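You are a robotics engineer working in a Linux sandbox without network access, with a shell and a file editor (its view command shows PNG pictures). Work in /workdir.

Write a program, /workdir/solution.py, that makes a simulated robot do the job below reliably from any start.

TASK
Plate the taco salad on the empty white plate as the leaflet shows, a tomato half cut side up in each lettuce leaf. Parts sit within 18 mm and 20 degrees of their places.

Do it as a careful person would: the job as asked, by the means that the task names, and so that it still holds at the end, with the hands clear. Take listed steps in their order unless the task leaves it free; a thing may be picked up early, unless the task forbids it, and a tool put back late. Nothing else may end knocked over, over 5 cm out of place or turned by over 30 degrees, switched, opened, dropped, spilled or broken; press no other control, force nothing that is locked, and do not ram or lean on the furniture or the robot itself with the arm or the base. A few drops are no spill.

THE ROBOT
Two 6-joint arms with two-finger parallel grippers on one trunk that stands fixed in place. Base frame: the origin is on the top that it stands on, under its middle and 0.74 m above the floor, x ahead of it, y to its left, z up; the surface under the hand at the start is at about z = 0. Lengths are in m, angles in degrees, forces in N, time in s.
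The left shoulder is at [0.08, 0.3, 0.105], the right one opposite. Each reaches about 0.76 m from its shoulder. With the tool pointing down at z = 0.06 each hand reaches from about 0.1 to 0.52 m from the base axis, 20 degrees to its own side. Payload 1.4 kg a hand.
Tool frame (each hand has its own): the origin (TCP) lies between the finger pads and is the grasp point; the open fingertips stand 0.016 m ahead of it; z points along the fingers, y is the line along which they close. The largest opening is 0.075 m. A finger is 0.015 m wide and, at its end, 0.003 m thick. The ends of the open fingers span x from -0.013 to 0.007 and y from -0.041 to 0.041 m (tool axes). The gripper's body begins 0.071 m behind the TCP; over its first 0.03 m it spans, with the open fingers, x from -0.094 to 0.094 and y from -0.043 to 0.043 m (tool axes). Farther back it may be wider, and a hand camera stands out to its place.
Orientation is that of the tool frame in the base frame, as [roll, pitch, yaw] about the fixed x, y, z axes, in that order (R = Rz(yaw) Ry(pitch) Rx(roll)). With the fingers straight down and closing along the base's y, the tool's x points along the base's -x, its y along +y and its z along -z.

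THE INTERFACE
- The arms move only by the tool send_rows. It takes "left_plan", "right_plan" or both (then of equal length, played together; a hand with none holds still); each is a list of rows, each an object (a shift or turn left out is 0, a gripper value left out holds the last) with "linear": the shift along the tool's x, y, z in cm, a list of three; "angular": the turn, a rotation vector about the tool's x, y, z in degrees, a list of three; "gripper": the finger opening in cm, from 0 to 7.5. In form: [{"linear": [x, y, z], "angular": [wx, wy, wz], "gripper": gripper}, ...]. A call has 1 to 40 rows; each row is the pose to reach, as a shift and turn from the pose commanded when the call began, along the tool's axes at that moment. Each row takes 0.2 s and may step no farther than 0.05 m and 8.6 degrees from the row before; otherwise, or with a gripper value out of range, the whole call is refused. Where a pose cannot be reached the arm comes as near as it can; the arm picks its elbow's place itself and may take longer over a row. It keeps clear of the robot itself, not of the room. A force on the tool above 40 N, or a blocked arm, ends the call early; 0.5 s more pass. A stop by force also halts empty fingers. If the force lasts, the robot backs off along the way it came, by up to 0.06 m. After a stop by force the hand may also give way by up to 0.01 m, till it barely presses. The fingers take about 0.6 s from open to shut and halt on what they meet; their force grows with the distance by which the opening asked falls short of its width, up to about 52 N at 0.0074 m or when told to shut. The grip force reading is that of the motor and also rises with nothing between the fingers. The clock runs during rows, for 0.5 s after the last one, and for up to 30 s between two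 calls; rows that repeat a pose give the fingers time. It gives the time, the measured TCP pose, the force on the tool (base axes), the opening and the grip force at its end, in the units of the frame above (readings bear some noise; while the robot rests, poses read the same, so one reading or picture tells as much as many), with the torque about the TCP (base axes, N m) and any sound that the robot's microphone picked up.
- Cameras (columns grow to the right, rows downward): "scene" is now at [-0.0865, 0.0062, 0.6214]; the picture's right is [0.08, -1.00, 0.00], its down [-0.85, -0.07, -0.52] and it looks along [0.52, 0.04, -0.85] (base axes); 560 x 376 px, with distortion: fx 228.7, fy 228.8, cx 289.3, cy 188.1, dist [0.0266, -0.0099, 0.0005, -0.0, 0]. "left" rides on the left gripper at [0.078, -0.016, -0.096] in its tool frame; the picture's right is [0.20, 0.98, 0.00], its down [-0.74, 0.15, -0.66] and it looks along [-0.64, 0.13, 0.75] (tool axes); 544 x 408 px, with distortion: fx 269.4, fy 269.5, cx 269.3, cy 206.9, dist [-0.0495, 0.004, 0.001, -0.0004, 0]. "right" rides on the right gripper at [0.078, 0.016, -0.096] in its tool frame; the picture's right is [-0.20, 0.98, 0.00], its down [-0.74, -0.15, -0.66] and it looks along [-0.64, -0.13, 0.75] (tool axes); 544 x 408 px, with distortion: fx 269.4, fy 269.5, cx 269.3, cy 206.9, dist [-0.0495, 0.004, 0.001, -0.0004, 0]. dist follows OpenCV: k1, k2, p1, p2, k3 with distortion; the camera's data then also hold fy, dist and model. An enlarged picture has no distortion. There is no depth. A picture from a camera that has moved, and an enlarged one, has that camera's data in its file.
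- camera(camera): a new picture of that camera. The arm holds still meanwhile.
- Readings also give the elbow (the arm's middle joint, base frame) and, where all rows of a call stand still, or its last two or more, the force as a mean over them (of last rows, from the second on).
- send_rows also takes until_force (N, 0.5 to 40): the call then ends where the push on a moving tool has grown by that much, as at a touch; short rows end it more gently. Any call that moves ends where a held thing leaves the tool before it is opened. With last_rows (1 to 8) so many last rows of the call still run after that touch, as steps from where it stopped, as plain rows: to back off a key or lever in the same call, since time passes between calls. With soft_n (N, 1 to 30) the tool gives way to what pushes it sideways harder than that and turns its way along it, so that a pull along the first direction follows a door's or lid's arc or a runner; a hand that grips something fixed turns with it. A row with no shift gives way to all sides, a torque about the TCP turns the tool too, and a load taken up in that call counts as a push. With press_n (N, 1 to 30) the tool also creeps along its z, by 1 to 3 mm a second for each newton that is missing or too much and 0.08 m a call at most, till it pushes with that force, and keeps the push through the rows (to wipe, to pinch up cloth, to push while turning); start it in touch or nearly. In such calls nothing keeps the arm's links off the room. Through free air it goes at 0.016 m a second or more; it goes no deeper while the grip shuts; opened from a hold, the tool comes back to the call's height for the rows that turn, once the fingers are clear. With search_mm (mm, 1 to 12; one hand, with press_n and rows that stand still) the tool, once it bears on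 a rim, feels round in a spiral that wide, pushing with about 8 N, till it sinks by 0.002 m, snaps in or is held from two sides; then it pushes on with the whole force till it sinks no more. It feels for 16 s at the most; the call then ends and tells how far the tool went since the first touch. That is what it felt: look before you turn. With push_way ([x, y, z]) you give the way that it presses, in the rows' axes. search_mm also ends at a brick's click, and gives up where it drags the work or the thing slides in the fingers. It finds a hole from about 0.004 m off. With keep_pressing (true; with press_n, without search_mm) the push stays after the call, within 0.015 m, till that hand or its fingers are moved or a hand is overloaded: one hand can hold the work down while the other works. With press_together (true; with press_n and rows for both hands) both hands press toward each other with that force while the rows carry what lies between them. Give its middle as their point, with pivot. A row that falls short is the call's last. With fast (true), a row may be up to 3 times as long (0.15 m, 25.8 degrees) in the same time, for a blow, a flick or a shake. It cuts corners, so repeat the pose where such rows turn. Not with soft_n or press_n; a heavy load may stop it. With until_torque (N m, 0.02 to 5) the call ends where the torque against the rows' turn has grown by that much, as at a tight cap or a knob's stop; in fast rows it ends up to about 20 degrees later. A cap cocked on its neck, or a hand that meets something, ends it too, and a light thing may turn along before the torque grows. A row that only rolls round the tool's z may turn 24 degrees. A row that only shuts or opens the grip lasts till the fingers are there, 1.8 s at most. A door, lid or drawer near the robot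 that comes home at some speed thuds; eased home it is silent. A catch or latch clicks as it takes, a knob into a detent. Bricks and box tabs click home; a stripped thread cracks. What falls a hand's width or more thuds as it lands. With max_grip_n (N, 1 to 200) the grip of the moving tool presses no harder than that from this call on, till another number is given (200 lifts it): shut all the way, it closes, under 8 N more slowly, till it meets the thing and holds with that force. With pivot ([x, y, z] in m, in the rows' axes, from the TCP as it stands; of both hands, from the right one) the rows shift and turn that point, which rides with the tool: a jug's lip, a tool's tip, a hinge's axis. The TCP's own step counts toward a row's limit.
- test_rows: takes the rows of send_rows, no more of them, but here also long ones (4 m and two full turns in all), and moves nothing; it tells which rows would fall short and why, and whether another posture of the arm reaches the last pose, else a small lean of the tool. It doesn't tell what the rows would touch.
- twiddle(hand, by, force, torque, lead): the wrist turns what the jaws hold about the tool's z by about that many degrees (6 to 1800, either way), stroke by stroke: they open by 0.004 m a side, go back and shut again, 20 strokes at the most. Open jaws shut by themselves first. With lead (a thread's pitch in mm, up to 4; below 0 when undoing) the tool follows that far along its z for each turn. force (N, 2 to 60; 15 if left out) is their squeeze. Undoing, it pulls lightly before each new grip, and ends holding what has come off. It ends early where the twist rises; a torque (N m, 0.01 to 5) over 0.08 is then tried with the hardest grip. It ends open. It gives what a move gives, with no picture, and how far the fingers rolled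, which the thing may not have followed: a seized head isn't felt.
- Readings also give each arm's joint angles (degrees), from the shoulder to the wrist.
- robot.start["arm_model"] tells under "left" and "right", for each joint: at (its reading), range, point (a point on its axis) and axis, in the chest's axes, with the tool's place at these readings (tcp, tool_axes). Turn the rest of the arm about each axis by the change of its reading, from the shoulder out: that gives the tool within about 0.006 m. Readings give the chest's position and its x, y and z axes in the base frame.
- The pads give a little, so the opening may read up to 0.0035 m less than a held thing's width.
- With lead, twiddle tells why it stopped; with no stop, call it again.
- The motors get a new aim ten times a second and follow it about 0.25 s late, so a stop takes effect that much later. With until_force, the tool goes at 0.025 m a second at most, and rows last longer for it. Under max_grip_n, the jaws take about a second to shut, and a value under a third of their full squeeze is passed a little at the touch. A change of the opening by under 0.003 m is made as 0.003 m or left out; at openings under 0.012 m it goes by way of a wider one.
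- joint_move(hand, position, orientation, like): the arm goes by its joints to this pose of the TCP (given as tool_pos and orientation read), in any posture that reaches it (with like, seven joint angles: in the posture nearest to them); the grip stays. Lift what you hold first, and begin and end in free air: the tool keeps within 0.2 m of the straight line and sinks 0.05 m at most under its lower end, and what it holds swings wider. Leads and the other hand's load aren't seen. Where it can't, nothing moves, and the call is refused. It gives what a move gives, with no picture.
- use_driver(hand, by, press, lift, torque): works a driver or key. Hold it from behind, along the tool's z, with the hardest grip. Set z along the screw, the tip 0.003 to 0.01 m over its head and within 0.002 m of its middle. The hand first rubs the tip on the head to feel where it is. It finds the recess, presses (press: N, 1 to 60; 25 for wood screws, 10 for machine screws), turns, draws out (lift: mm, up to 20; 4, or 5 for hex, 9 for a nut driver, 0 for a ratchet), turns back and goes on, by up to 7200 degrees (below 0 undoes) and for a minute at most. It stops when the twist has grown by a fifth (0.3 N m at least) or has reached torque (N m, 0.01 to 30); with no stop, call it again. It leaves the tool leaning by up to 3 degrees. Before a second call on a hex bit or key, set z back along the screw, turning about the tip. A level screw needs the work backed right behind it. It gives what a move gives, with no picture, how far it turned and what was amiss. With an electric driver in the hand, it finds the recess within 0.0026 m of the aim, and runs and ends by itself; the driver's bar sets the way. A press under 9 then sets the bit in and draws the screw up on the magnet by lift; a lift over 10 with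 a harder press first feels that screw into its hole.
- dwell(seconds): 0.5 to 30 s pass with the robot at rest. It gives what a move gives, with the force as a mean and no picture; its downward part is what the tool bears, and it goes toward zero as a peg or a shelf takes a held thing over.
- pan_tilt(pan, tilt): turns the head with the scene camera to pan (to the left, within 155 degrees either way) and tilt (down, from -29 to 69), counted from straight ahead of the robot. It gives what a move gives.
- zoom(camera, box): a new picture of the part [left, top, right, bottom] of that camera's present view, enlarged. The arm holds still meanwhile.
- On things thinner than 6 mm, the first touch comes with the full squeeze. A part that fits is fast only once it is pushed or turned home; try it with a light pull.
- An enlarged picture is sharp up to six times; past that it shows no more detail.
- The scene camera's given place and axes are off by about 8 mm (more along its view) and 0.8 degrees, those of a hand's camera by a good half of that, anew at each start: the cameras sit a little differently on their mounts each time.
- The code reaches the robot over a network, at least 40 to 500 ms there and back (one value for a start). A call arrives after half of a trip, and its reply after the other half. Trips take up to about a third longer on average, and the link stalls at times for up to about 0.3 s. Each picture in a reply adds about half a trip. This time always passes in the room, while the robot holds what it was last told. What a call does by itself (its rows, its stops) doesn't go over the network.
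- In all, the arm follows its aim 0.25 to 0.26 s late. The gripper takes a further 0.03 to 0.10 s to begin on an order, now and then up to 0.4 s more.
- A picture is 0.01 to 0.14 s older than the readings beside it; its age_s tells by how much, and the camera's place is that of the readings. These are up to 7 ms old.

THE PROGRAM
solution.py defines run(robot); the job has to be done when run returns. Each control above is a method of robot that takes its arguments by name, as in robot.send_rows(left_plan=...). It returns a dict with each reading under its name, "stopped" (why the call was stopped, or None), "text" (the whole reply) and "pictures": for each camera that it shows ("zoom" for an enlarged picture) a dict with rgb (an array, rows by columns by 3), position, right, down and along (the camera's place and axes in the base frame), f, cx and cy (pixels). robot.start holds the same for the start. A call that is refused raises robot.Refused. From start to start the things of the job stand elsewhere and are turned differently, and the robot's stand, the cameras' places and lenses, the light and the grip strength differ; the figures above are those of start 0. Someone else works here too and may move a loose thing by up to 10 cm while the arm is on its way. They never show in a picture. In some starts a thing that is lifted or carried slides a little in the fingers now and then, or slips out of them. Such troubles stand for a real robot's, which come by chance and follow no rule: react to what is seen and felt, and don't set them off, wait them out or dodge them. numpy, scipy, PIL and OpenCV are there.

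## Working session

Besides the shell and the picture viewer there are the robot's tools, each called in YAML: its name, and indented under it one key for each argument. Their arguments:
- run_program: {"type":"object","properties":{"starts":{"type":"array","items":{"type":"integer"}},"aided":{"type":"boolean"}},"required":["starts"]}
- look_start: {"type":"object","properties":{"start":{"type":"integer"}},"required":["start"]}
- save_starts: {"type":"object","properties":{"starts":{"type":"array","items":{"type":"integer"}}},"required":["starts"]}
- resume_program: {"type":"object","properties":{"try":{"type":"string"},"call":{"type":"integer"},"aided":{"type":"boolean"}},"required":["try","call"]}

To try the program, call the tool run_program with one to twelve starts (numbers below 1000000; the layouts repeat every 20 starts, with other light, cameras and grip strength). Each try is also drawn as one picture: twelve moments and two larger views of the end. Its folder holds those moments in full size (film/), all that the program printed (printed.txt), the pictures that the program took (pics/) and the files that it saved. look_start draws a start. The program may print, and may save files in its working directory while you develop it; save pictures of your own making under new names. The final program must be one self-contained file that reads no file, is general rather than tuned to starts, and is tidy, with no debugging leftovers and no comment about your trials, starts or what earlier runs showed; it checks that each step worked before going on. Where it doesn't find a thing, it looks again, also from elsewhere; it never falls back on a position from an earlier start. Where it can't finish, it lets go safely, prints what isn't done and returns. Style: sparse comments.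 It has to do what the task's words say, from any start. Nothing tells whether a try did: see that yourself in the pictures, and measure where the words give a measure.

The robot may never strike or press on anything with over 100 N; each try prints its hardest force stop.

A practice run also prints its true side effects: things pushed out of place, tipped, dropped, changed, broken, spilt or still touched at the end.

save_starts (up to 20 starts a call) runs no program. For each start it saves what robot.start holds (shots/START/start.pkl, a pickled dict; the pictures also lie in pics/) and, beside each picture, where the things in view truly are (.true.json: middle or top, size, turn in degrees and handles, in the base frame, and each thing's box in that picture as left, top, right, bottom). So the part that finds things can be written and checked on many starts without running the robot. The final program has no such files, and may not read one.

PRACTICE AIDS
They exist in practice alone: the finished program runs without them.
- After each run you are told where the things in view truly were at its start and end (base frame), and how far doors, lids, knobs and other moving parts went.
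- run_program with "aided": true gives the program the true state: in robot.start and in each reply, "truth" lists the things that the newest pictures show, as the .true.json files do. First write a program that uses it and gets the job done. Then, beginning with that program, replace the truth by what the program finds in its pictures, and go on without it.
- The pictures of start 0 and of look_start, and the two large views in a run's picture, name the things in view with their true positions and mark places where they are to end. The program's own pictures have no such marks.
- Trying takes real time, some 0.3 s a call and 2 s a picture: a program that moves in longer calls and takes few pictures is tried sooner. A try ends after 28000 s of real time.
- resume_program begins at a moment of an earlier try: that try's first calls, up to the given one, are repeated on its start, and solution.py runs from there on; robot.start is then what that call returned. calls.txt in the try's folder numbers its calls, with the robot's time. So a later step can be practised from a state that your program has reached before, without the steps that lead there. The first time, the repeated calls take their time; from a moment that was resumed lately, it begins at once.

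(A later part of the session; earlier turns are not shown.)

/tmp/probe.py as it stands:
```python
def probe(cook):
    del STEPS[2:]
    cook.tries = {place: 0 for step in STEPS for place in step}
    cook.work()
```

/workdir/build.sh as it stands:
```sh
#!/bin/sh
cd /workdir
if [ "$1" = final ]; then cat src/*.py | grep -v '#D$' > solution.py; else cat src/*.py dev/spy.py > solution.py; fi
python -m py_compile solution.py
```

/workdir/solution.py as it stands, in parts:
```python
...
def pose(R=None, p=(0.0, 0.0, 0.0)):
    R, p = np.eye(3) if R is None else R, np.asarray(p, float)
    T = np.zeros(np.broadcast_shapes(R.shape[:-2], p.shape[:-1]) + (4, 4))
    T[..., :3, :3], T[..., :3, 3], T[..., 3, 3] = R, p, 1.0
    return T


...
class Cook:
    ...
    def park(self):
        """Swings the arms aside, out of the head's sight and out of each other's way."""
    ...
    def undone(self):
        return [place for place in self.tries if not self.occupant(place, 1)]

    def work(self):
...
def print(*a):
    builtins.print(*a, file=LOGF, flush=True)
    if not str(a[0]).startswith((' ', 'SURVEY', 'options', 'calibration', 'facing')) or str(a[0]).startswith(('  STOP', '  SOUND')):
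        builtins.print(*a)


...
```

```bash
cd /workdir; cat dev/mkresume.py; cat dev/probes/tom.py; cat dev/probes/go_on.py; wc -l src/*.py; cat src/g_main.py
```

```text
"""usage: mkresume.py RUN probe.py [prefix] -> solution.py that restores RUN's calibration and calls probe(cook)"""
import pickle,glob,sys,base64,zlib,os
os.system('/workdir/build.sh')
d=glob.glob(f'/workdir/runs/{sys.argv[1]}')[0]
st,calls,parts,seat,white,leaflet,facing,arms=pickle.load(open(d+'/calls.pkl','rb'))
for p in st['pictures'].values(): p['rgb']=p['rgb']*0
blob=base64.b64encode(zlib.compress(pickle.dumps((st,parts[-1][1],seat,white,leaflet,facing,arms))))
src=open('/workdir/solution.py').read()
src+=f'''
BLOB={blob!r}
{sys.argv[3] if len(sys.argv)>3 else ''}
def run(robot):
    import base64,zlib
    st,plate,seat,white,leaflet,facing,arms=pickle.loads(zlib.decompress(base64.b64decode(BLOB)))
    robot=Spy(robot); robot.start=st
    cook=Cook(robot); atexit.register(final,cook)
    now=robot.dwell(seconds=0.5)
    for a,c in zip(cook.arms,arms):
        a.offsets,a.seat,a.white=c; a.take(now); a.aim=a.read; a.trail=[a.aim]
    t=cook.table; cook.head.seat,cook.head.white,t.leaflet,t.facing,t.plate=seat,white,leaflet,facing,plate
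    cook.prepare=lambda:None
    probe(cook)
    final(cook)
'''+open(sys.argv[2]).read()
open('/workdir/solution.py','w').write(src)

def probe(cook):
    del STEPS[3:]
    for a in cook.arms: a.parked, a.trail = True, [a.aim]
    cook.table.fallen['tomato'] = pose(p=[0.385, -0.11, 0.04])
    cook.work()
    cook.park()
    print('undone', cook.undone())

def probe(cook):
    cook.work()
    cook.park()
    print('undone', cook.undone())
  216 src/a_base.py
  286 src/b_arm.py
  263 src/c_vision.py
  164 src/d_calib.py
  279 src/e_table.py
  256 src/f_plan.py
  471 src/g_main.py
 1935 total


# ----------------------------------------------------------------- the job

MOST_TRIES = 6


def name_of(place):
    kind, bearing = place
    return kind if bearing is None else f'{kind} at {bearing} degrees'


class Cook:
    def __init__(self, robot):
        self.robot = robot
        self.head = Head(robot)
        self.arms = [Arm(robot, side) for side in ('left', 'right')]
        self.table = Table(self.head)
        self.planner = Planner(self.table, self.arms)
        self.tries = {place: 0 for step in STEPS for place in step}
        self.passed = set()

    def park(self):
        """Swings the arms aside, out of the head's sight and out of each other's way."""
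        for arm in self.arms:
            for escape in (arm.sidestep, arm.retrace, arm.sidestep, None):
                if not arm.parked:
                    arm.parked = arm.move(*self.planner.way(arm, arm.folded(arm.outward * 110 * DEG, 0.28)), grip=0.075)
                if not arm.parked and escape:
                    escape()
            if not arm.parked:
                raise Trouble(f'the {arm.side} arm is blocked')
            arm.trail = [arm.aim]

    def find_setting(self):
        """Finds the plate and the leaflet."""
        table = self.table
        for pan, tilt in ((8, 54), (-20, 50), (35, 50), (8, 40)):
            self.robot.pan_tilt(pan=pan, tilt=tilt)
            view = self.head.look()
            table.plate = find_rim(view)[0]
            table.leaflet = None if table.plate is None else find_leaflet(view, table.plate)
            if table.leaflet is not None:
                self.head.white = plate_colour(view, table.plate)
                return
        raise Trouble('the plate or the leaflet was not found')

    def view_plate(self, arm):
        """Views of the plate from the hand and from the head, taken while the plate stood still."""
        table = self.table
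        for _ in range(4):
            x, y, _ = table.plate - arm.chain.base
            shots = []
            for roll, back, height in ((-1.2, 0.07, 0.1), (0.0, 0.08, 0.11), (1.2, 0.07, 0.1), (0.3, 0.075, 0.075)):
                yaw = np.arctan2(y, x) + roll * arm.outward
                tool = pose(rot_z(yaw) @ DOWN, table.plate - back * heading(yaw) + height * UP)
                arm.move(*(self.planner.way(arm, tool) if arm.parked else [tool]))
                shots.append((arm.look(), arm.read))
            self.park()
            moved = table.follow_plate(self.head.look())
            overview = self.head.zoom(ring(0.17, 0.02) + table.plate)
            if max(moved, table.follow_plate(overview)) < 0.008:
                arm.white = np.mean([plate_colour(view, table.plate) for view, _ in shots], 0)
                return arm, shots, overview
        raise Trouble('the plate does not stand still')

    def prepare(self):
        table = self.table
        self.park()
        self.find_setting()
        calibrate(self.head, [self.view_plate(arm) for arm in self.arms])
        table.follow_plate(self.head.look())
        found = find_leaflet(self.head.view, table.plate)
        table.leaflet = table.leaflet if found is None else found
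        table.facing = table_direction(self.head.view, yaw_of(table.leaflet))
        log('facing', table.facing / DEG, round(yaw_of(table.leaflet) / DEG, 1), 'plate', table.plate * 1e3)  #D

    def lookouts(self, arm, kind):
        """Tool poses to search from: round the spot where such a part has fallen, then all over the table."""
        side, base = arm.outward, arm.chain.base
        to_plate = arm.chain.azimuth(pose(DOWN, self.table.plate))
        stands = [(to_plate, 0.42, 0), (to_plate, 0.2, 0), (-1.2 * side, 0.2, 0), (-0.3 * side, 0.25, 0),
                  (-0.2 * side, 0.42, 0), (0.3 * side, 0.4, 0), (0.4 * side, 0.2, 0), (1.1 * side, 0.2, 0)]
        if kind in self.table.fallen:
            x, y, _ = self.table.fallen[kind][:3, 3] - base
            stands[:0] = [(np.arctan2(y, x), np.hypot(x, y), roll) for roll in (0, 1.7, -1.7)]
        return [arm.leaned(pose(rot_z(azimuth + roll) @ DOWN, base + out * heading(azimuth) + 0.13 * UP))
                for azimuth, out, roll in stands if 0.15 < out < 0.45]

    def search_by_hand(self, kind):
        """Looks over the table from the hands, for a part that the head doesn't see."""
        table, planner = self.table, self.planner
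        for arm in self.arms:
            for tool in self.lookouts(arm, kind):
                room = min(planner.hand_rooms(tool[None], 0.075, None, tool).min(), planner.wall_room(tool))
                if kind in table.missing() and room > 0.02:
                    arm.move(*planner.way(arm, tool))
                    known = len(table.parts)
                    table.detect([Matcher(arm.look(), tool[:3, 3] * [1, 1, 0])])
                    for part in table.parts[known:]:
                        part.hidden = True
            self.park()

    def shown(self, place):
        """The pose that the leaflet shows for this place."""
        kind, bearing = place
        angle = (bearing or 0) * DEG
        out = 0 if bearing is None else CIRCLE
        return resting(kind, self.table.layout @ pose(rot_z(angle + FACING.get(kind, 0)), out * heading(angle)), FLOOR)

    def target(self, place):
        """The pose to aim at: the one shown, but for a tomato the nearest in the middle of the leaf that lies there."""
        T = self.shown(place)
        leaf = self.occupant(('leaf', place[1]), 1.5) if place[0] == 'tomato' else None
        if not leaf:
            return T
        along = np.clip(apply(inv(leaf.T), T[:3, 3])[0] / 2, -0.003, 0.003)
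        return resting('tomato', pose(T[:3, :3], apply(leaf.T, np.array([along, 0, 0]))), FLOOR + LEAF_FLOOR)

    def fault(self, part, place):
        """How far the part is from this place, as a share of what is allowed."""
        target = self.target(place)
        away = max(gap(part.T, target), gap(part.T, self.shown(place)))
        turn = wrap(yaw_of(part.T) - yaw_of(target), PERIOD[part.kind]) if part.kind in PERIOD else 0.0
        return max(away / 0.018, abs(turn) / (20 * DEG), tilt_of(part.T) / (32 * DEG))

    def occupant(self, place, leeway=None):
        """The part that lies well enough in this place. Only where the plate is still bare is a retry worth much."""
        strict = place[0] in ('bowl', 'leaf') and place not in self.passed and self.tries[place] < 1.9
        leeway = leeway or (0.62 if strict else 0.92 if place[0] == 'tomato' else 0.85)
        return next((part for part in self.table.parts
                     if part.kind == place[0] and self.fault(part, place) < leeway), None)

    def open_places(self):
        """The places still to be filled in the first step that has any."""
        self.passed |= {place for place in self.tries if self.occupant(place)}
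        for step in STEPS:
            places = [place for place in step if not self.occupant(place) and self.tries[place] < MOST_TRIES]
            if places:
                return places
        return []

    def choose(self, places):
        """The next move: the place, the part, the arm, and the stop on the way if it can't go straight there."""
        table = self.table
        settled = [self.occupant(place, None if tries < MOST_TRIES else 2) for place, tries in self.tries.items()]
        pairs = [(place, part, self.target(place)) for place in places for part in table.parts
                 if part.kind == place[0] and part not in settled]
        near = [pair for pair in pairs if gap(pair[1].T, pair[2]) < 0.04]
        others = [pair for pair in pairs if not any(pair[0] == place or pair[1] is part for place, part, _ in near)]
        options = []
        for group in (near, [pair for pair in others if table.on_plate(pair[1].T)], others):
            if not options or options[0][0] > 80:
                options = sorted(options + self.options(group), key=lambda option: option[0])
        log('options', [(round(o[0], 1), o[1][1], o[3].side[0], o[4] is not None) for o in options[:2]])  #D
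        return options[0][1:] if options else None

    def options(self, pairs):
        """The moves for these places and parts, each with its cost."""
        transfer = self.planner.transfer
        options = [(transfer(arm, part, target)[0] + 8 * gap(part.T, target) + 3 * part.snags, place, part, arm, None)
                   for place, part, target in pairs for arm in self.arms]
        direct = min((option[0] for option in options), default=0)
        for part, (place, _, target) in {pair[1]: pair for pair in pairs}.items():
            if direct > (40 if part.stops or gap(part.T, target) < 0.04 else 7.5) and part.stops < 4:
                spot = self.planner.halfway(part, target)
                onward = self.planner.onward(part, spot, target)
                stop, rest = (spot, tuple(onward - onward.min())), 5 + onward.min() + 8 * gap(part.T, target)
                options += [(transfer(arm, part, *stop)[0] + rest, place, part, arm, stop) for arm in self.arms]
        return options

    def in_reach(self, plan, arm, part, *details):
        """The cheapest tool pose by this plan at which the arm stays clear of the robot."""
        planner = self.planner
        for _ in range(24):
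            cost, tool = plan(arm, part, *details)
            self.cost = cost  #D
            if cost > 80:
                planner.failed = [(which, T, min(weight, 10), spread) for which, T, weight, spread in planner.failed]
                break
            if planner.body_room(tool) > 0.06 or arm.reaches(*self.way_above(arm, tool), tool, play=0.004):
                return tool
            log('  refused', round(cost, 1), round(self.planner.body_room(tool) * 1e3))  #D
            planner.avoid(arm, tool, 100, spread=0.04)
        raise OutOfReach(f'the {arm.side} arm finds no way with the {part.kind}')

    def way_above(self, arm, tool):
        above = shifted(tool, 0.06 * UP)
        if arm.parked:
            return self.planner.way(arm, above)
        return [shifted(arm.tool, 0.02 * UP), shifted(above, 0.02 * UP), above]

    def hover(self, arm, part, tool):
        """Looks at the part from above this tool pose. A small shift is put down to the hand's reckoning."""
        if not arm.move(*self.way_above(arm, tool)):
            self.planner.avoid(arm, tool, 20)
            raise Trouble(f'the hand did not get above the {part.kind}')
        before, perch = part.T, part.perch
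        matcher = Matcher(arm.look(part.surroundings(0.08 if part.fell else 0.04)), part.T[:3, 3])
        seen = self.table.track(matcher, part, 0.012, close=True)
        log('  hover', part.kind, seen, part.verdict, 'shift', (part.T - before)[:3, 3] * 1e3, 'z', round(part.points[:, 2].min() * 1e3, 1), 'tilt', round(tilt_of(part.T) / DEG), truth_of(part))  #D
        keep_view('hover', matcher.view, part, before, arm)  #D
        if seen is False:
            self.table.parts.remove(part)
            self.table.disproved.append(part)
        if seen is False or seen is None and not self.table.on_plate(part.T):
            self.planner.avoid(arm, tool, 3)
            raise Trouble(f'the {part.kind} is not where it was')
        self.table.check_face(matcher, part)
        if perch == part.perch == 0 and gap(before, part.T) < 0.028:
            error = (before - part.T)[:3, 3] * [1, 1, 0]
            arm.correct(error)
            part.T = shifted(part.T, error)

    def plan_pick(self, arm, part, target, onward):
        """The tool's pose and opening for the grasp, checked by the hand's camera."""
        tool = self.in_reach(self.planner.transfer, arm, part, target, onward)
        for _ in range(3):
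            self.hover(arm, part, tool)
            planned, tool = tool, self.in_reach(self.planner.transfer, arm, part, target, onward, tool)
            if gap(tool, arm.tool) < 0.035 and turn_from(planned, tool) < 25 * DEG:
                width = WIDTH[part.kind]
                room = self.planner.hand_rooms(tool[None], width + 0.011, part, part.T).min()
                return tool, width + (0.0102 if room < 0.004 else 2 * min(room + 0.002, 0.011))
        raise Trouble(f'the {part.kind} does not show clearly')

    def pick(self, arm, part, tool, opening):
        arm.move(shifted(tool, -0.04 * tool[:3, 2]), grip=opening, speed=0.1)
        there = arm.approach(tool, -0.02 * tool[:3, 2])
        high = arm.tool[2, 3] - tool[2, 3]
        there = there and high < (0.009 if part.kind == 'bowl' else 0.014)
        if there and high > 0.004 and part.kind != 'bowl':
            part.T = shifted(part.T, high * UP)
        if there:
            close_on(arm, part, tool)
        held = there and holding(arm, part)
        log('  shut', held, arm.width, arm.squeeze, 'tilt', slant(tool), 'opening', round(opening * 1e3), 'elbow', round(arm.chain.inverse(tool)[2] / DEG))  #D
        if not held:
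            self.planner.avoid(arm, tool, 3)
            raise Trouble(f'the fingers missed the {part.kind}')

    def in_hand(self, arm, part, grasp, view):
        """The grasp as the hand's camera shows it. Its distance from the camera is taken as known."""
        expected = arm.tool @ inv(grasp)
        matcher = Matcher(view, expected[:3, 3])
        sight = (expected - view.T)[:3, 3] / np.linalg.norm((expected - view.T)[:3, 3])
        loose = 0.12 if part.kind in PERIOD else 0.03

        def cost(poses):
            slid = (poses - expected)[:, :3, 3]
            return (matcher.misfit(part.kind, poses) + (slid @ sight / 0.006) ** 2
                    + 0.02 * np.log1p((slid ** 2).sum(1) / 0.003 ** 2)
                    + 0.03 * (turn_from(expected, poses) / loose) ** 2)

        T = search(cost, expected, np.repeat([0.004, loose], 3))
        verdict = matcher.verdict(part.kind, T)
        log('  in hand', round(verdict, 2), arm.tool[:3, :3].T @ (T - expected)[:3, 3] * 1e3, np.degrees(arm.tool[:3, :3].T @ rotvec(T[:3, :3] @ expected[:3, :3].T)), arm.width, arm.squeeze, truth_of(Part(part.kind, T)))  #D
        keep_view('hand', view, Part(part.kind, T), expected, arm)  #D
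        if verdict > 1.1 and not holding(arm, part):
            raise Trouble(f'the {part.kind} slipped')
        return inv(T) @ arm.tool if verdict <= 1.1 else grasp

    def carry(self, arm, part, end):
        """Brings the part to above this tool pose."""
        grasp = inv(part.T) @ arm.tool
        for speed in (0.15, 0.06):
            arrived = arm.move(*self.planner.route(arm, part, arm.tool, end), speed=speed)
            part.T = arm.tool @ inv(grasp)
            if arrived:
                return
            if not holding(arm, part):
                raise Trouble(f'the {part.kind} slipped')
        raise Trouble(f'the arm was stopped with the {part.kind}')

    def align(self, arm, view, part):
        """Corrects the hand's reckoning and its view by the plate's rim. Tells whether the rim is in its place."""
        plate, clear = self.table.plate, copy.copy(view)
        for other in self.table.parts:
            if other.kind == 'bowl' and other is not part:
                clear.blocked = view.blocked | grown(view.cover(other.points), 4)
        ahead = (PLATE_RIM + plate)[(PLATE_RIM + plate - view.T[:3, 3]) @ view.T[:3, 2] > 0.04]
        due = np.isfinite(sample(woodiness(clear), view.project(ahead))).sum() if len(ahead) else 0
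        fits = [match_rim(clear, plate, arm.tool[:3, 3], *settings)
                for settings in (((0.004, 0.002, 0.012), (14, 7, 3)), ((0.008, 0.002, 0.015), (30, 14, 7, 3)))]
        counts = [len(edges[0]) for edges, _ in fits]
        best = int(counts[1] > 1.2 * counts[0])
        error = fits[best][1][:3]
        log('  rim', counts, due, error * 1e3)  #D
        if counts[best] > max(18, 0.35 * due) and np.linalg.norm(error) < 0.03:
            arm.correct(error)
            view.T, view.height_doubt = shifted(view.T, error), 0.002
            return True
        return due < 30 or counts[0] > 0.45 * due

    def align_on_leaf(self, arm, view, target):
        """Corrects the hand's reckoning along the leaf at this place, a way that the rim tells little about."""
        for leaf in self.table.parts:
            if holds(leaf, target):
                matcher = Matcher(view, leaf.T[:3, 3])
                T, verdict = self.table.fit(matcher, 'leaf', leaf.T, 0.005)
                error = leaf.T[:3, 0] @ (leaf.T - T)[:3, 3]
                log('  leaf', round(verdict, 2), round(matcher.in_sight('leaf', T), 2), round(error * 1e3, 1))  #D
                if verdict < 1.5 and matcher.in_sight('leaf', T) > 0.45 and abs(error) < 0.012:
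                    arm.correct(error * heading(yaw_of(leaf.T)))

    def put(self, arm, part, target, onward):
        grasp, tool = inv(part.T) @ arm.tool, None
        for _ in range(4):
            planned, tool = tool, self.in_reach(self.planner.set_down, arm, part, grasp, target, onward, tool)
            log('  set down', round(self.cost, 1), 'tilt', slant(tool), 'lean', round(tilt_of(tool @ inv(grasp)) / DEG), 'off', ((tool @ inv(grasp)) - target)[:3, 3] * 1e3, 'elbow', round(arm.chain.inverse(tool)[2] / DEG), level=1 if planned is not None else 2)  #D
            if planned is not None and gap(tool, arm.tool) < 0.025 and turn_from(planned, tool) < 20 * DEG:
                break
            self.carry(arm, part, tool)
            view = arm.look()
            grasp = self.in_hand(arm, part, grasp, view)
            view.blocked |= grown(view.cover(apply(arm.tool @ inv(grasp), SHAPES[part.kind])), 12)
            found = self.align(arm, view, part)
            if found and part.kind == 'tomato':
                self.align_on_leaf(arm, view, target)
            part.T = arm.tool @ inv(grasp)
            if not found and not onward:
                raise Trouble('the plate is not where it was')
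        # Inside a leaf the fingers open higher up, where they don't push against its ends.
        self.lower(arm, part, shifted(tool, (0.0035 if part.kind == 'tomato' and not onward else 0.001) * UP))
        rolls = tilt_of(part.T) > 30 * DEG
        part.T = resting(part.kind, levelled(part.T), apply(target, SHAPES[part.kind])[:, 2].min())
        self.let_go(arm)
        arm.move(shifted(arm.tool, 0.025 * UP), grip=0.075)
        view = arm.look()
        if self.align(arm, view, part):
            self.table.track(Matcher(view, part.T[:3, 3]), part, 0.005, close=True)
        if rolls and onward:
            part.fell, self.table.fallen[part.kind] = True, part.T
        log('  put', part.verdict, (part.T - target)[:3, 3] * 1e3, 'yaw', round(wrap(yaw_of(part.T) - yaw_of(target), np.pi) / DEG), 'tilt', round(tilt_of(part.T) / DEG), truth_of(part))  #D
        keep_view('put', view, part, target, arm)  #D

    def lower(self, arm, part, tool):
        """Comes down with the part onto this tool pose."""
        grasp = inv(part.T) @ arm.tool
        arm.move(shifted(tool, UP * (arm.tool[2, 3] - tool[2, 3])), speed=0.1)
        arm.approach(tool, 0.014 * UP)
        if holding(arm, part) and arm.tool[2, 3] > tool[2, 3] + 0.009:
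            arm.approach(tool, 0.014 * UP)
        part.T = arm.tool @ inv(grasp)
        if holding(arm, part) and arm.tool[2, 3] > tool[2, 3] + 0.014:
            self.planner.avoid(arm, tool, 5)
            raise Trouble(f'the {part.kind} did not come down')

    def let_go(self, arm):
        arm.release()
        back = shifted(arm.tool, -0.025 * arm.tool[:3, 2])
        arm.move(back, shifted(back, 0.025 * UP), speed=0.08)

    def put_back(self, arm, part, start):
        """Returns a part that is still held to where it was taken from. Tells whether it got there."""
        with contextlib.suppress(Trouble, self.robot.Refused):
            if holding(arm, part):
                self.carry(arm, part, start)
                self.lower(arm, part, shifted(start, 0.001 * UP))
        return holding(arm, part)

    def bring(self, place, part, arm, stop):
        """Moves the part to its place, or to this stop on the way."""
        table = self.table
        target, onward = stop or (self.target(place), ())
        tool, opening = self.plan_pick(arm, part, target, onward)
        if self.occupant(place) is part:
            self.passed.add(place)
            return
        self.tries[place] += 0 if stop else 0.6
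        riders = [(other, inv(part.T) @ other.T) for other in table.parts
                  if other.kind == 'tomato' and holds(part, other.T)]
        start = None
        try:
            self.pick(arm, part, tool, opening)
            if part.fell:
                table.fallen.pop(part.kind, None)
            start, part.perch, part.snags, part.fell = tool, 0.0, 0, False
            for rider, _ in riders:
                table.parts.remove(rider)
            self.put(arm, part, target, onward)
            part.hidden = False
        except (Trouble, self.robot.Refused):
            if start is not None and not self.put_back(arm, part, start):
                table.parts.remove(part)
                table.fallen[part.kind] = part.T
            self.let_go(arm)
            raise
        finally:
            for rider, seat in riders * (start is not None):
                rider.T = part.T @ seat
                table.parts.append(rider)

    def undone(self):
        return [place for place in self.tries if not self.occupant(place, 1)]

    def work(self):
        for _ in range(50):
            self.park()
            self.table.survey()
            report(self)  #D
            places = self.open_places()
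            if not places:
                return
            choice = self.choose(places)
            if choice is None:
                self.tries[places[0]] += 1.5
                self.search_by_hand(places[0][0])
                continue
            place, part, arm, stop = choice
            self.tries[place] += 0.2 if stop else 0.4
            try:
                self.bring(*choice)
                part.stops += bool(stop)
            except (Trouble, self.robot.Refused) as trouble:
                print(f'{trouble}; looking again')
                if isinstance(trouble, OutOfReach):
                    part.snags += 1
                else:
                    arm.errors.clear()


def hook(arm, bowl, tool):
    """Takes the brittle bowl without squeezing it: it hangs by its wall, jammed between the nearly shut fingers."""
    grasp = inv(bowl.T) @ tool
    arm.grip(0.0135)
    if arm.squeeze > 1.3:
        log('  not astride', arm.width, arm.squeeze)  #D
        return
    arm.grip(WIDTH['bowl'])
    log('  narrowed', arm.width, arm.squeeze)  #D
    for goal in (canted(tool, bowl), shifted(canted(tool, bowl), 0.022 * UP)):
        if not arm.move(goal, speed=0.04):
            arm.move(goal, speed=0.04)
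        log('  canted', arm.width, arm.squeeze)  #D
    bowl.T = arm.tool @ inv(grasp)


def close_on(arm, part, tool):
    if part.kind == 'bowl':
        hook(arm, part, tool)
    elif part.kind in SQUEEZE:
        arm.grip(0, max_grip_n=SQUEEZE[part.kind])
        arm.settle()
    else:
        arm.pinch(WIDTH[part.kind])


def holding(arm, part):
    if part.kind == 'bowl':
        return arm.squeeze > 1.8 and arm.width < 0.011
    return arm.squeeze >= TOUCH and -0.011 < arm.width - WIDTH[part.kind] < 0.005


def run(robot):
    robot = Spy(robot)  #D
    cook = Cook(robot)
    atexit.register(final, cook)  #D
    try:
        cook.prepare()
        cook.work()
        if cook.undone():
            cook.tries.update(dict.fromkeys(cook.undone(), MOST_TRIES - 2))
            cook.work()
    except (Trouble, robot.Refused) as trouble:
        print(f'Giving up: {trouble}')
    with contextlib.suppress(Trouble, robot.Refused):
        cook.park()
    undone = [name_of(place) for place in cook.undone()]
    print('Not done: ' + ', '.join(undone) if undone else 'The taco salad is plated.')
    final(cook)  #D
```

```bash
cd /workdir/dev; cat > probes/lime.py <<'EOF'

def probe(cook):
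    for a in cook.arms: a.parked, a.trail = True, [a.aim]
    cook.table.fallen['lime'] = pose(p=[0.14, 0.0, 0.04])
    cook.work()
    cook.park()
    print('undone', cook.undone())
EOF
sed -n 405,425p ../runs/084_start122/calls.txt | cut -c1-200; tail -15 ../runs/084_start122/printed.txt | cut -c1-250; python mkresume.py 084_start122 probes/lime.py; ls -la ../solution.py
```

```text
405 629.0 s dwell
406 630.6 s send_rows
407 632.9 s send_rows
408 634.1 s dwell
409 638.7 s send_rows
410 639.8 s send_rows
411 640.9 s dwell
412 641.1 s camera
413 642.2 s send_rows
414 643.0 s send_rows
415 644.9 s send_rows
416 650.3 s send_rows
417 650.5 s camera
418 650.8 s zoom
419 652.2 s zoom
420 652.6 s zoom
421 652.8 s zoom
422 653.0 s zoom
423 653.3 s zoom
424 653.5 s zoom
425 655.4 s zoom
  STOP 55 stopped in row 1 (left hand): the held thing left the tool; the commanded pose is now the measured one
  STOP 64 stopped in row 5 (left hand): the held thing left the tool; the commanded pose is now the measured one
DROP sour cream call 302 at 145  -57 ttilt 44 z 0.024
the sour cream slipped; looking again
DROP salsa call 328 at 147  56 ttilt 0 z 0.021
the salsa slipped; looking again
DROP lime call 412 at 151  18 ttilt 124 z 0.007
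the lime slipped; looking again
Not done: lime at -115 degrees
FINAL tries {('sour cream', -156): 2.0, ('salsa', 156): 2.0, ('lime', 115): 2.0, ('lime', -115): 5} cpu 95
SCORE bow2/-1 lea2/-2 lea9/1 lea2/0 tom4 tom9 tom1 sou2 sal1 lim3/-2 lim162/20t124
-rw-r--r-- 1 agent agent 112182 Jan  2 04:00 ../solution.py
```

resume_program:
  try: "084_start122"
  call: 416
  aided: true

```text
start 122: the program ran to its end; ended at 1012 s after 168 calls; force stops 0; side effects: none; picture: runs/117_start122/film.png
truly, at the start (base frame, m): serving plate middle [0.322, 0.01, 0.012], turned -89.0 degrees; filled tortilla bowl middle [0.476, 0.364, 0.034], turned 172.0 degrees; salsa pot middle [0.255, 0.32, 0.022], turned 162.0 degrees; sour cream pot middle [0.263, 0.237, 0.022], turned -111.0 degrees; lettuce leaf middle [0.267, -0.24, 0.018], turned -86.0 degrees; vine tomato half middle [0.459, -0.42, 0.01], turned -119.0 degrees; lettuce leaf middle [0.35, -0.24, 0.018], turned -91.0 degrees; vine tomato half middle [0.405, -0.375, 0.015], turned -90.0 degrees; lettuce leaf middle [0.455, -0.235, 0.018], turned 31.0 degrees; vine tomato half middle [0.467, -0.338, 0.015], turned 28.0 degrees; lime wedge middle [0.173, -0.238, 0.012], turned 116.0 degrees; lime wedge middle [0.256, -0.355, 0.019], turned -84.0 degrees; prep board middle [0.377, 0.291, 0.004], turned -87.0 degrees; prep board middle [0.35, -0.295, 0.004], turned -90.0 degrees; checked tea towel middle [0.367, 0.535, 0.024], its own corners [[0.404, 0.484, 0.001], [0.246, 0.552, 0.001], [0.293, 0.468, 0.001], [0.553, 0.599, 0.001]], 17% lying open; plating leaflet middle [0.628, 0.004, 0.133], turned -90.0 degrees
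truly, at the end (base frame, m): serving plate middle [0.322, 0.01, 0.012], turned -89.0 degrees; filled tortilla bowl middle [0.322, 0.008, 0.033], turned -91.0 degrees; salsa pot middle [0.239, 0.048, 0.021], turned 17.0 degrees; sour cream pot middle [0.238, -0.029, 0.021], turned 37.0 degrees; lettuce leaf middle [0.36, 0.103, 0.017], turned -21.0 degrees; vine tomato half middle [0.358, 0.103, 0.017], turned 27.0 degrees; lettuce leaf middle [0.355, -0.076, 0.017], turned -158.0 degrees; vine tomato half middle [0.417, 0.011, 0.017], turned 30.0 degrees; lettuce leaf middle [0.415, 0.009, 0.017], turned 88.0 degrees; vine tomato half middle [0.356, -0.075, 0.017], turned -62.0 degrees; lime wedge middle [0.286, 0.093, 0.018], turned 24.0 degrees; lime wedge middle [0.142, -0.002, 0.007], turned 171.0 degrees; checked tea towel middle [0.367, 0.535, 0.024], its own corners [[0.404, 0.484, 0.001], [0.246, 0.552, 0.001], [0.293, 0.468, 0.001], [0.553, 0.599, 0.001]], 17% lying open
the right arm finds no way with the lime; looking again
the right arm finds no way with the lime; looking again
the right arm finds no way with the lime; looking again
the right arm finds no way with the lime; looking again
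the right arm finds no way with the lime; looking again
the right arm finds no way with the lime; looking again
the right arm finds no way with the lime; looking again
the right arm finds no way with the lime; looking again
the right arm finds no way with the lime; looking again
the right arm finds no way with the lime; looking again
the right arm finds no way with the lime; looking again
the right arm finds no way with the lime; looking again
the right arm finds no way with the lime; looking again
the right arm finds no way with the lime; looking again
the right arm finds no way with the lime; looking again
the right arm finds no way with the lime; looking again
the right arm finds no way with the lime; looking again
the right arm finds no way with the lime; looking again
the right arm finds no way with the lime; looking again
the right arm finds no way with the lime; looking again
the right arm finds no way with the lime; looking again
the right arm finds no way with the lime; looking again
the right arm finds no way with the lime; looking again
the right arm finds no way with the lime; looking again
the right arm finds no way with the lime; looking again
the right arm finds no way with the lime; looking again
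the right arm finds no way with the lime; looking again
the right arm finds no way with the lime; looking again
the right arm finds no way with the lime; looking again
undone [('lime', -115)]
FINAL tries {('lime', -115): 6.0} cpu 200
SCORE bow2/-1 lea2/-2 lea9/1 lea2/0 tom4 tom9 tom1 sou2 sal1 lim3/-1 lim158/16t124
```

```bash
cd /workdir; cp dev/src_117/*.py src/; ./build.sh final; cp solution.py dev/final_118.py; wc -l solution.py; awk 'length>120' solution.py | head; grep -n '#D\|log(\|Spy\|truth\|keep_view\|open(\|pickle\|atexit' solution.py; python -m pyflakes solution.py 2>/dev/null; diff dev/final_112.py solution.py; grep -n '#' solution.py
```

```text
1889 solution.py
649:        red, green, blue = cv2.split(np.log(blurred(view.rgb, 0.0004 * self.scale) + 4))
821:    blue = np.log(cv2.GaussianBlur(view.rgb[..., 2].astype(np.float32), (0, 0), 0.8) + 5)
650c650
<         self.whole = {'tan': red - blue, 'light': red + green}
---
>         self.whole = {'tan': red - blue, 'light': red + green, 'red light': red}
690a691,697
>     def lacks_seeds(self, T):
>         """Whether what is taken for a tomato's cut face is in plain view, yet shows no three seed chambers."""
>         eye = self.eye(T[None])[0]
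>         rings = np.stack([ring(radius, 0.008, count=36) for radius in (0.007, 0.0095)])
>         waves = np.abs(np.fft.rfft(self.at('red light', T, rings).mean(0))) / 18
>         return eye[2] > 0.4 * np.linalg.norm(eye) and waves[3] < 0.04
> 
943c950
<         return np.interp(tilt / DEG, (0, 58, 75, 160, 175), (0, 0.02, 0.25, 0.25, 0.06))
---
>         return np.interp(tilt / DEG, (0, 58, 74, 88, 160, 175), (0, 0.02, 0.04, 0.25, 0.25, 0.06))
956a964,967
> def face_down(T):
>     return tilt_of(T) > 150 * DEG
> 
> 
1036c1047
<         T = plain if costs[0] < costs[1] + (0.11 if kind == 'leaf' else 0.07) else tipped
---
>         T = plain if costs[0] < costs[1] + (0.11 if kind == 'leaf' else 0.07) or face_down(plain) else tipped
1042c1053
<         if matcher.in_sight(part.kind, part.T) < 0.3:
---
>         if matcher.in_sight(part.kind, part.T) < 0.3 or face_down(part.T) and not close:
1057a1069,1074
>     def check_face(self, matcher, part):
>         """A tomato half on its cut face has nearly the outline of an upright one; only a close view tells."""
>         if part.kind == 'tomato' and part.fell and matcher.lacks_seeds(part.T):
>             turned = pose(rot([3.13, 0, 0]), part.T[:3, 3])
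>             part.T = self.fit(matcher, 'tomato', turned, 0.012, [turned[:3, 2]], part.perch)[0]
> 
1214,1215c1231,1234
<         return np.array([[grasp(spin, roll, pitch, 0.007 * UP, 0.0095) for spin in range(0, 360, 15)]
<                          for roll in (-10, 0, 10) for pitch in (-50, -40, *pitches, 40, 50)])
---
>         styles = [(roll, pitch, 0.007 * UP, 0.0095) for roll in (-10, 0, 10) for pitch in range(-50, 51, 10)]
>         styles += [(0, side * pitch, 0.007 * UP, 0.0095) for side in (-1, 1) for pitch in (65, 80, 95)]
>         styles += [(0, side * pitch, 0.004 * UP, -0.002) for side in (-1, 1) for pitch in (135, 145)]
>         return np.array([[grasp(spin, *style) for spin in range(0, 360, 15)] for style in styles])
1325a1345,1347
>         if kind == 'tomato' and onward:
>             # Let go of on its round side, it rights itself.
>             sizes = [*sizes, *(size for size in range(35, 100, 15) if size * DEG < np.arccos(-grasp[2, 2]))]
1619a1642
>         self.table.check_face(matcher, part)
1699c1722
<         return due < 30
---
>         return due < 30 or counts[0] > 0.45 * due
1728a1752
>         rolls = tilt_of(part.T) > 30 * DEG
1734a1759,1760
>         if rolls and onward:
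>             part.fell, self.table.fallen[part.kind] = True, part.T
15:# ---------------------------------------------------------------- geometry
157:# -------------------------------------------------------------- kinematics
218:# -------------------------------------------------------------------- arms
495:# ------------------------------------------------------------------ shapes
550:# ------------------------------------------------------------------ vision
603:    # From close by, red is taken to reach nearly up to the browns round it: a cut face seen aslant looks orange.
717:            # Very dark green may as well be the part's shadow.
757:# ------------------------------------------------ plate, leaflet, calibration
920:# --------------------------------------------------------------- the table
928:# A part that has slipped from the fingers may lie this high, on top of another, and tip more than usual.
1190:# ---------------------------------------------------------------- planning
1192:# The leaflet's steps: each part with its bearing from the plate's middle, counted from the far side.
1204:# The grip force, in N, for the parts that are firm enough to shut on.
1206:# How far a part may lean when it is set down, in degrees.
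1346:            # Let go of on its round side, it rights itself.
1442:# ----------------------------------------------------------------- the job
1750:        # Inside a leaf the fingers open higher up, where they don't push against its ends.
```

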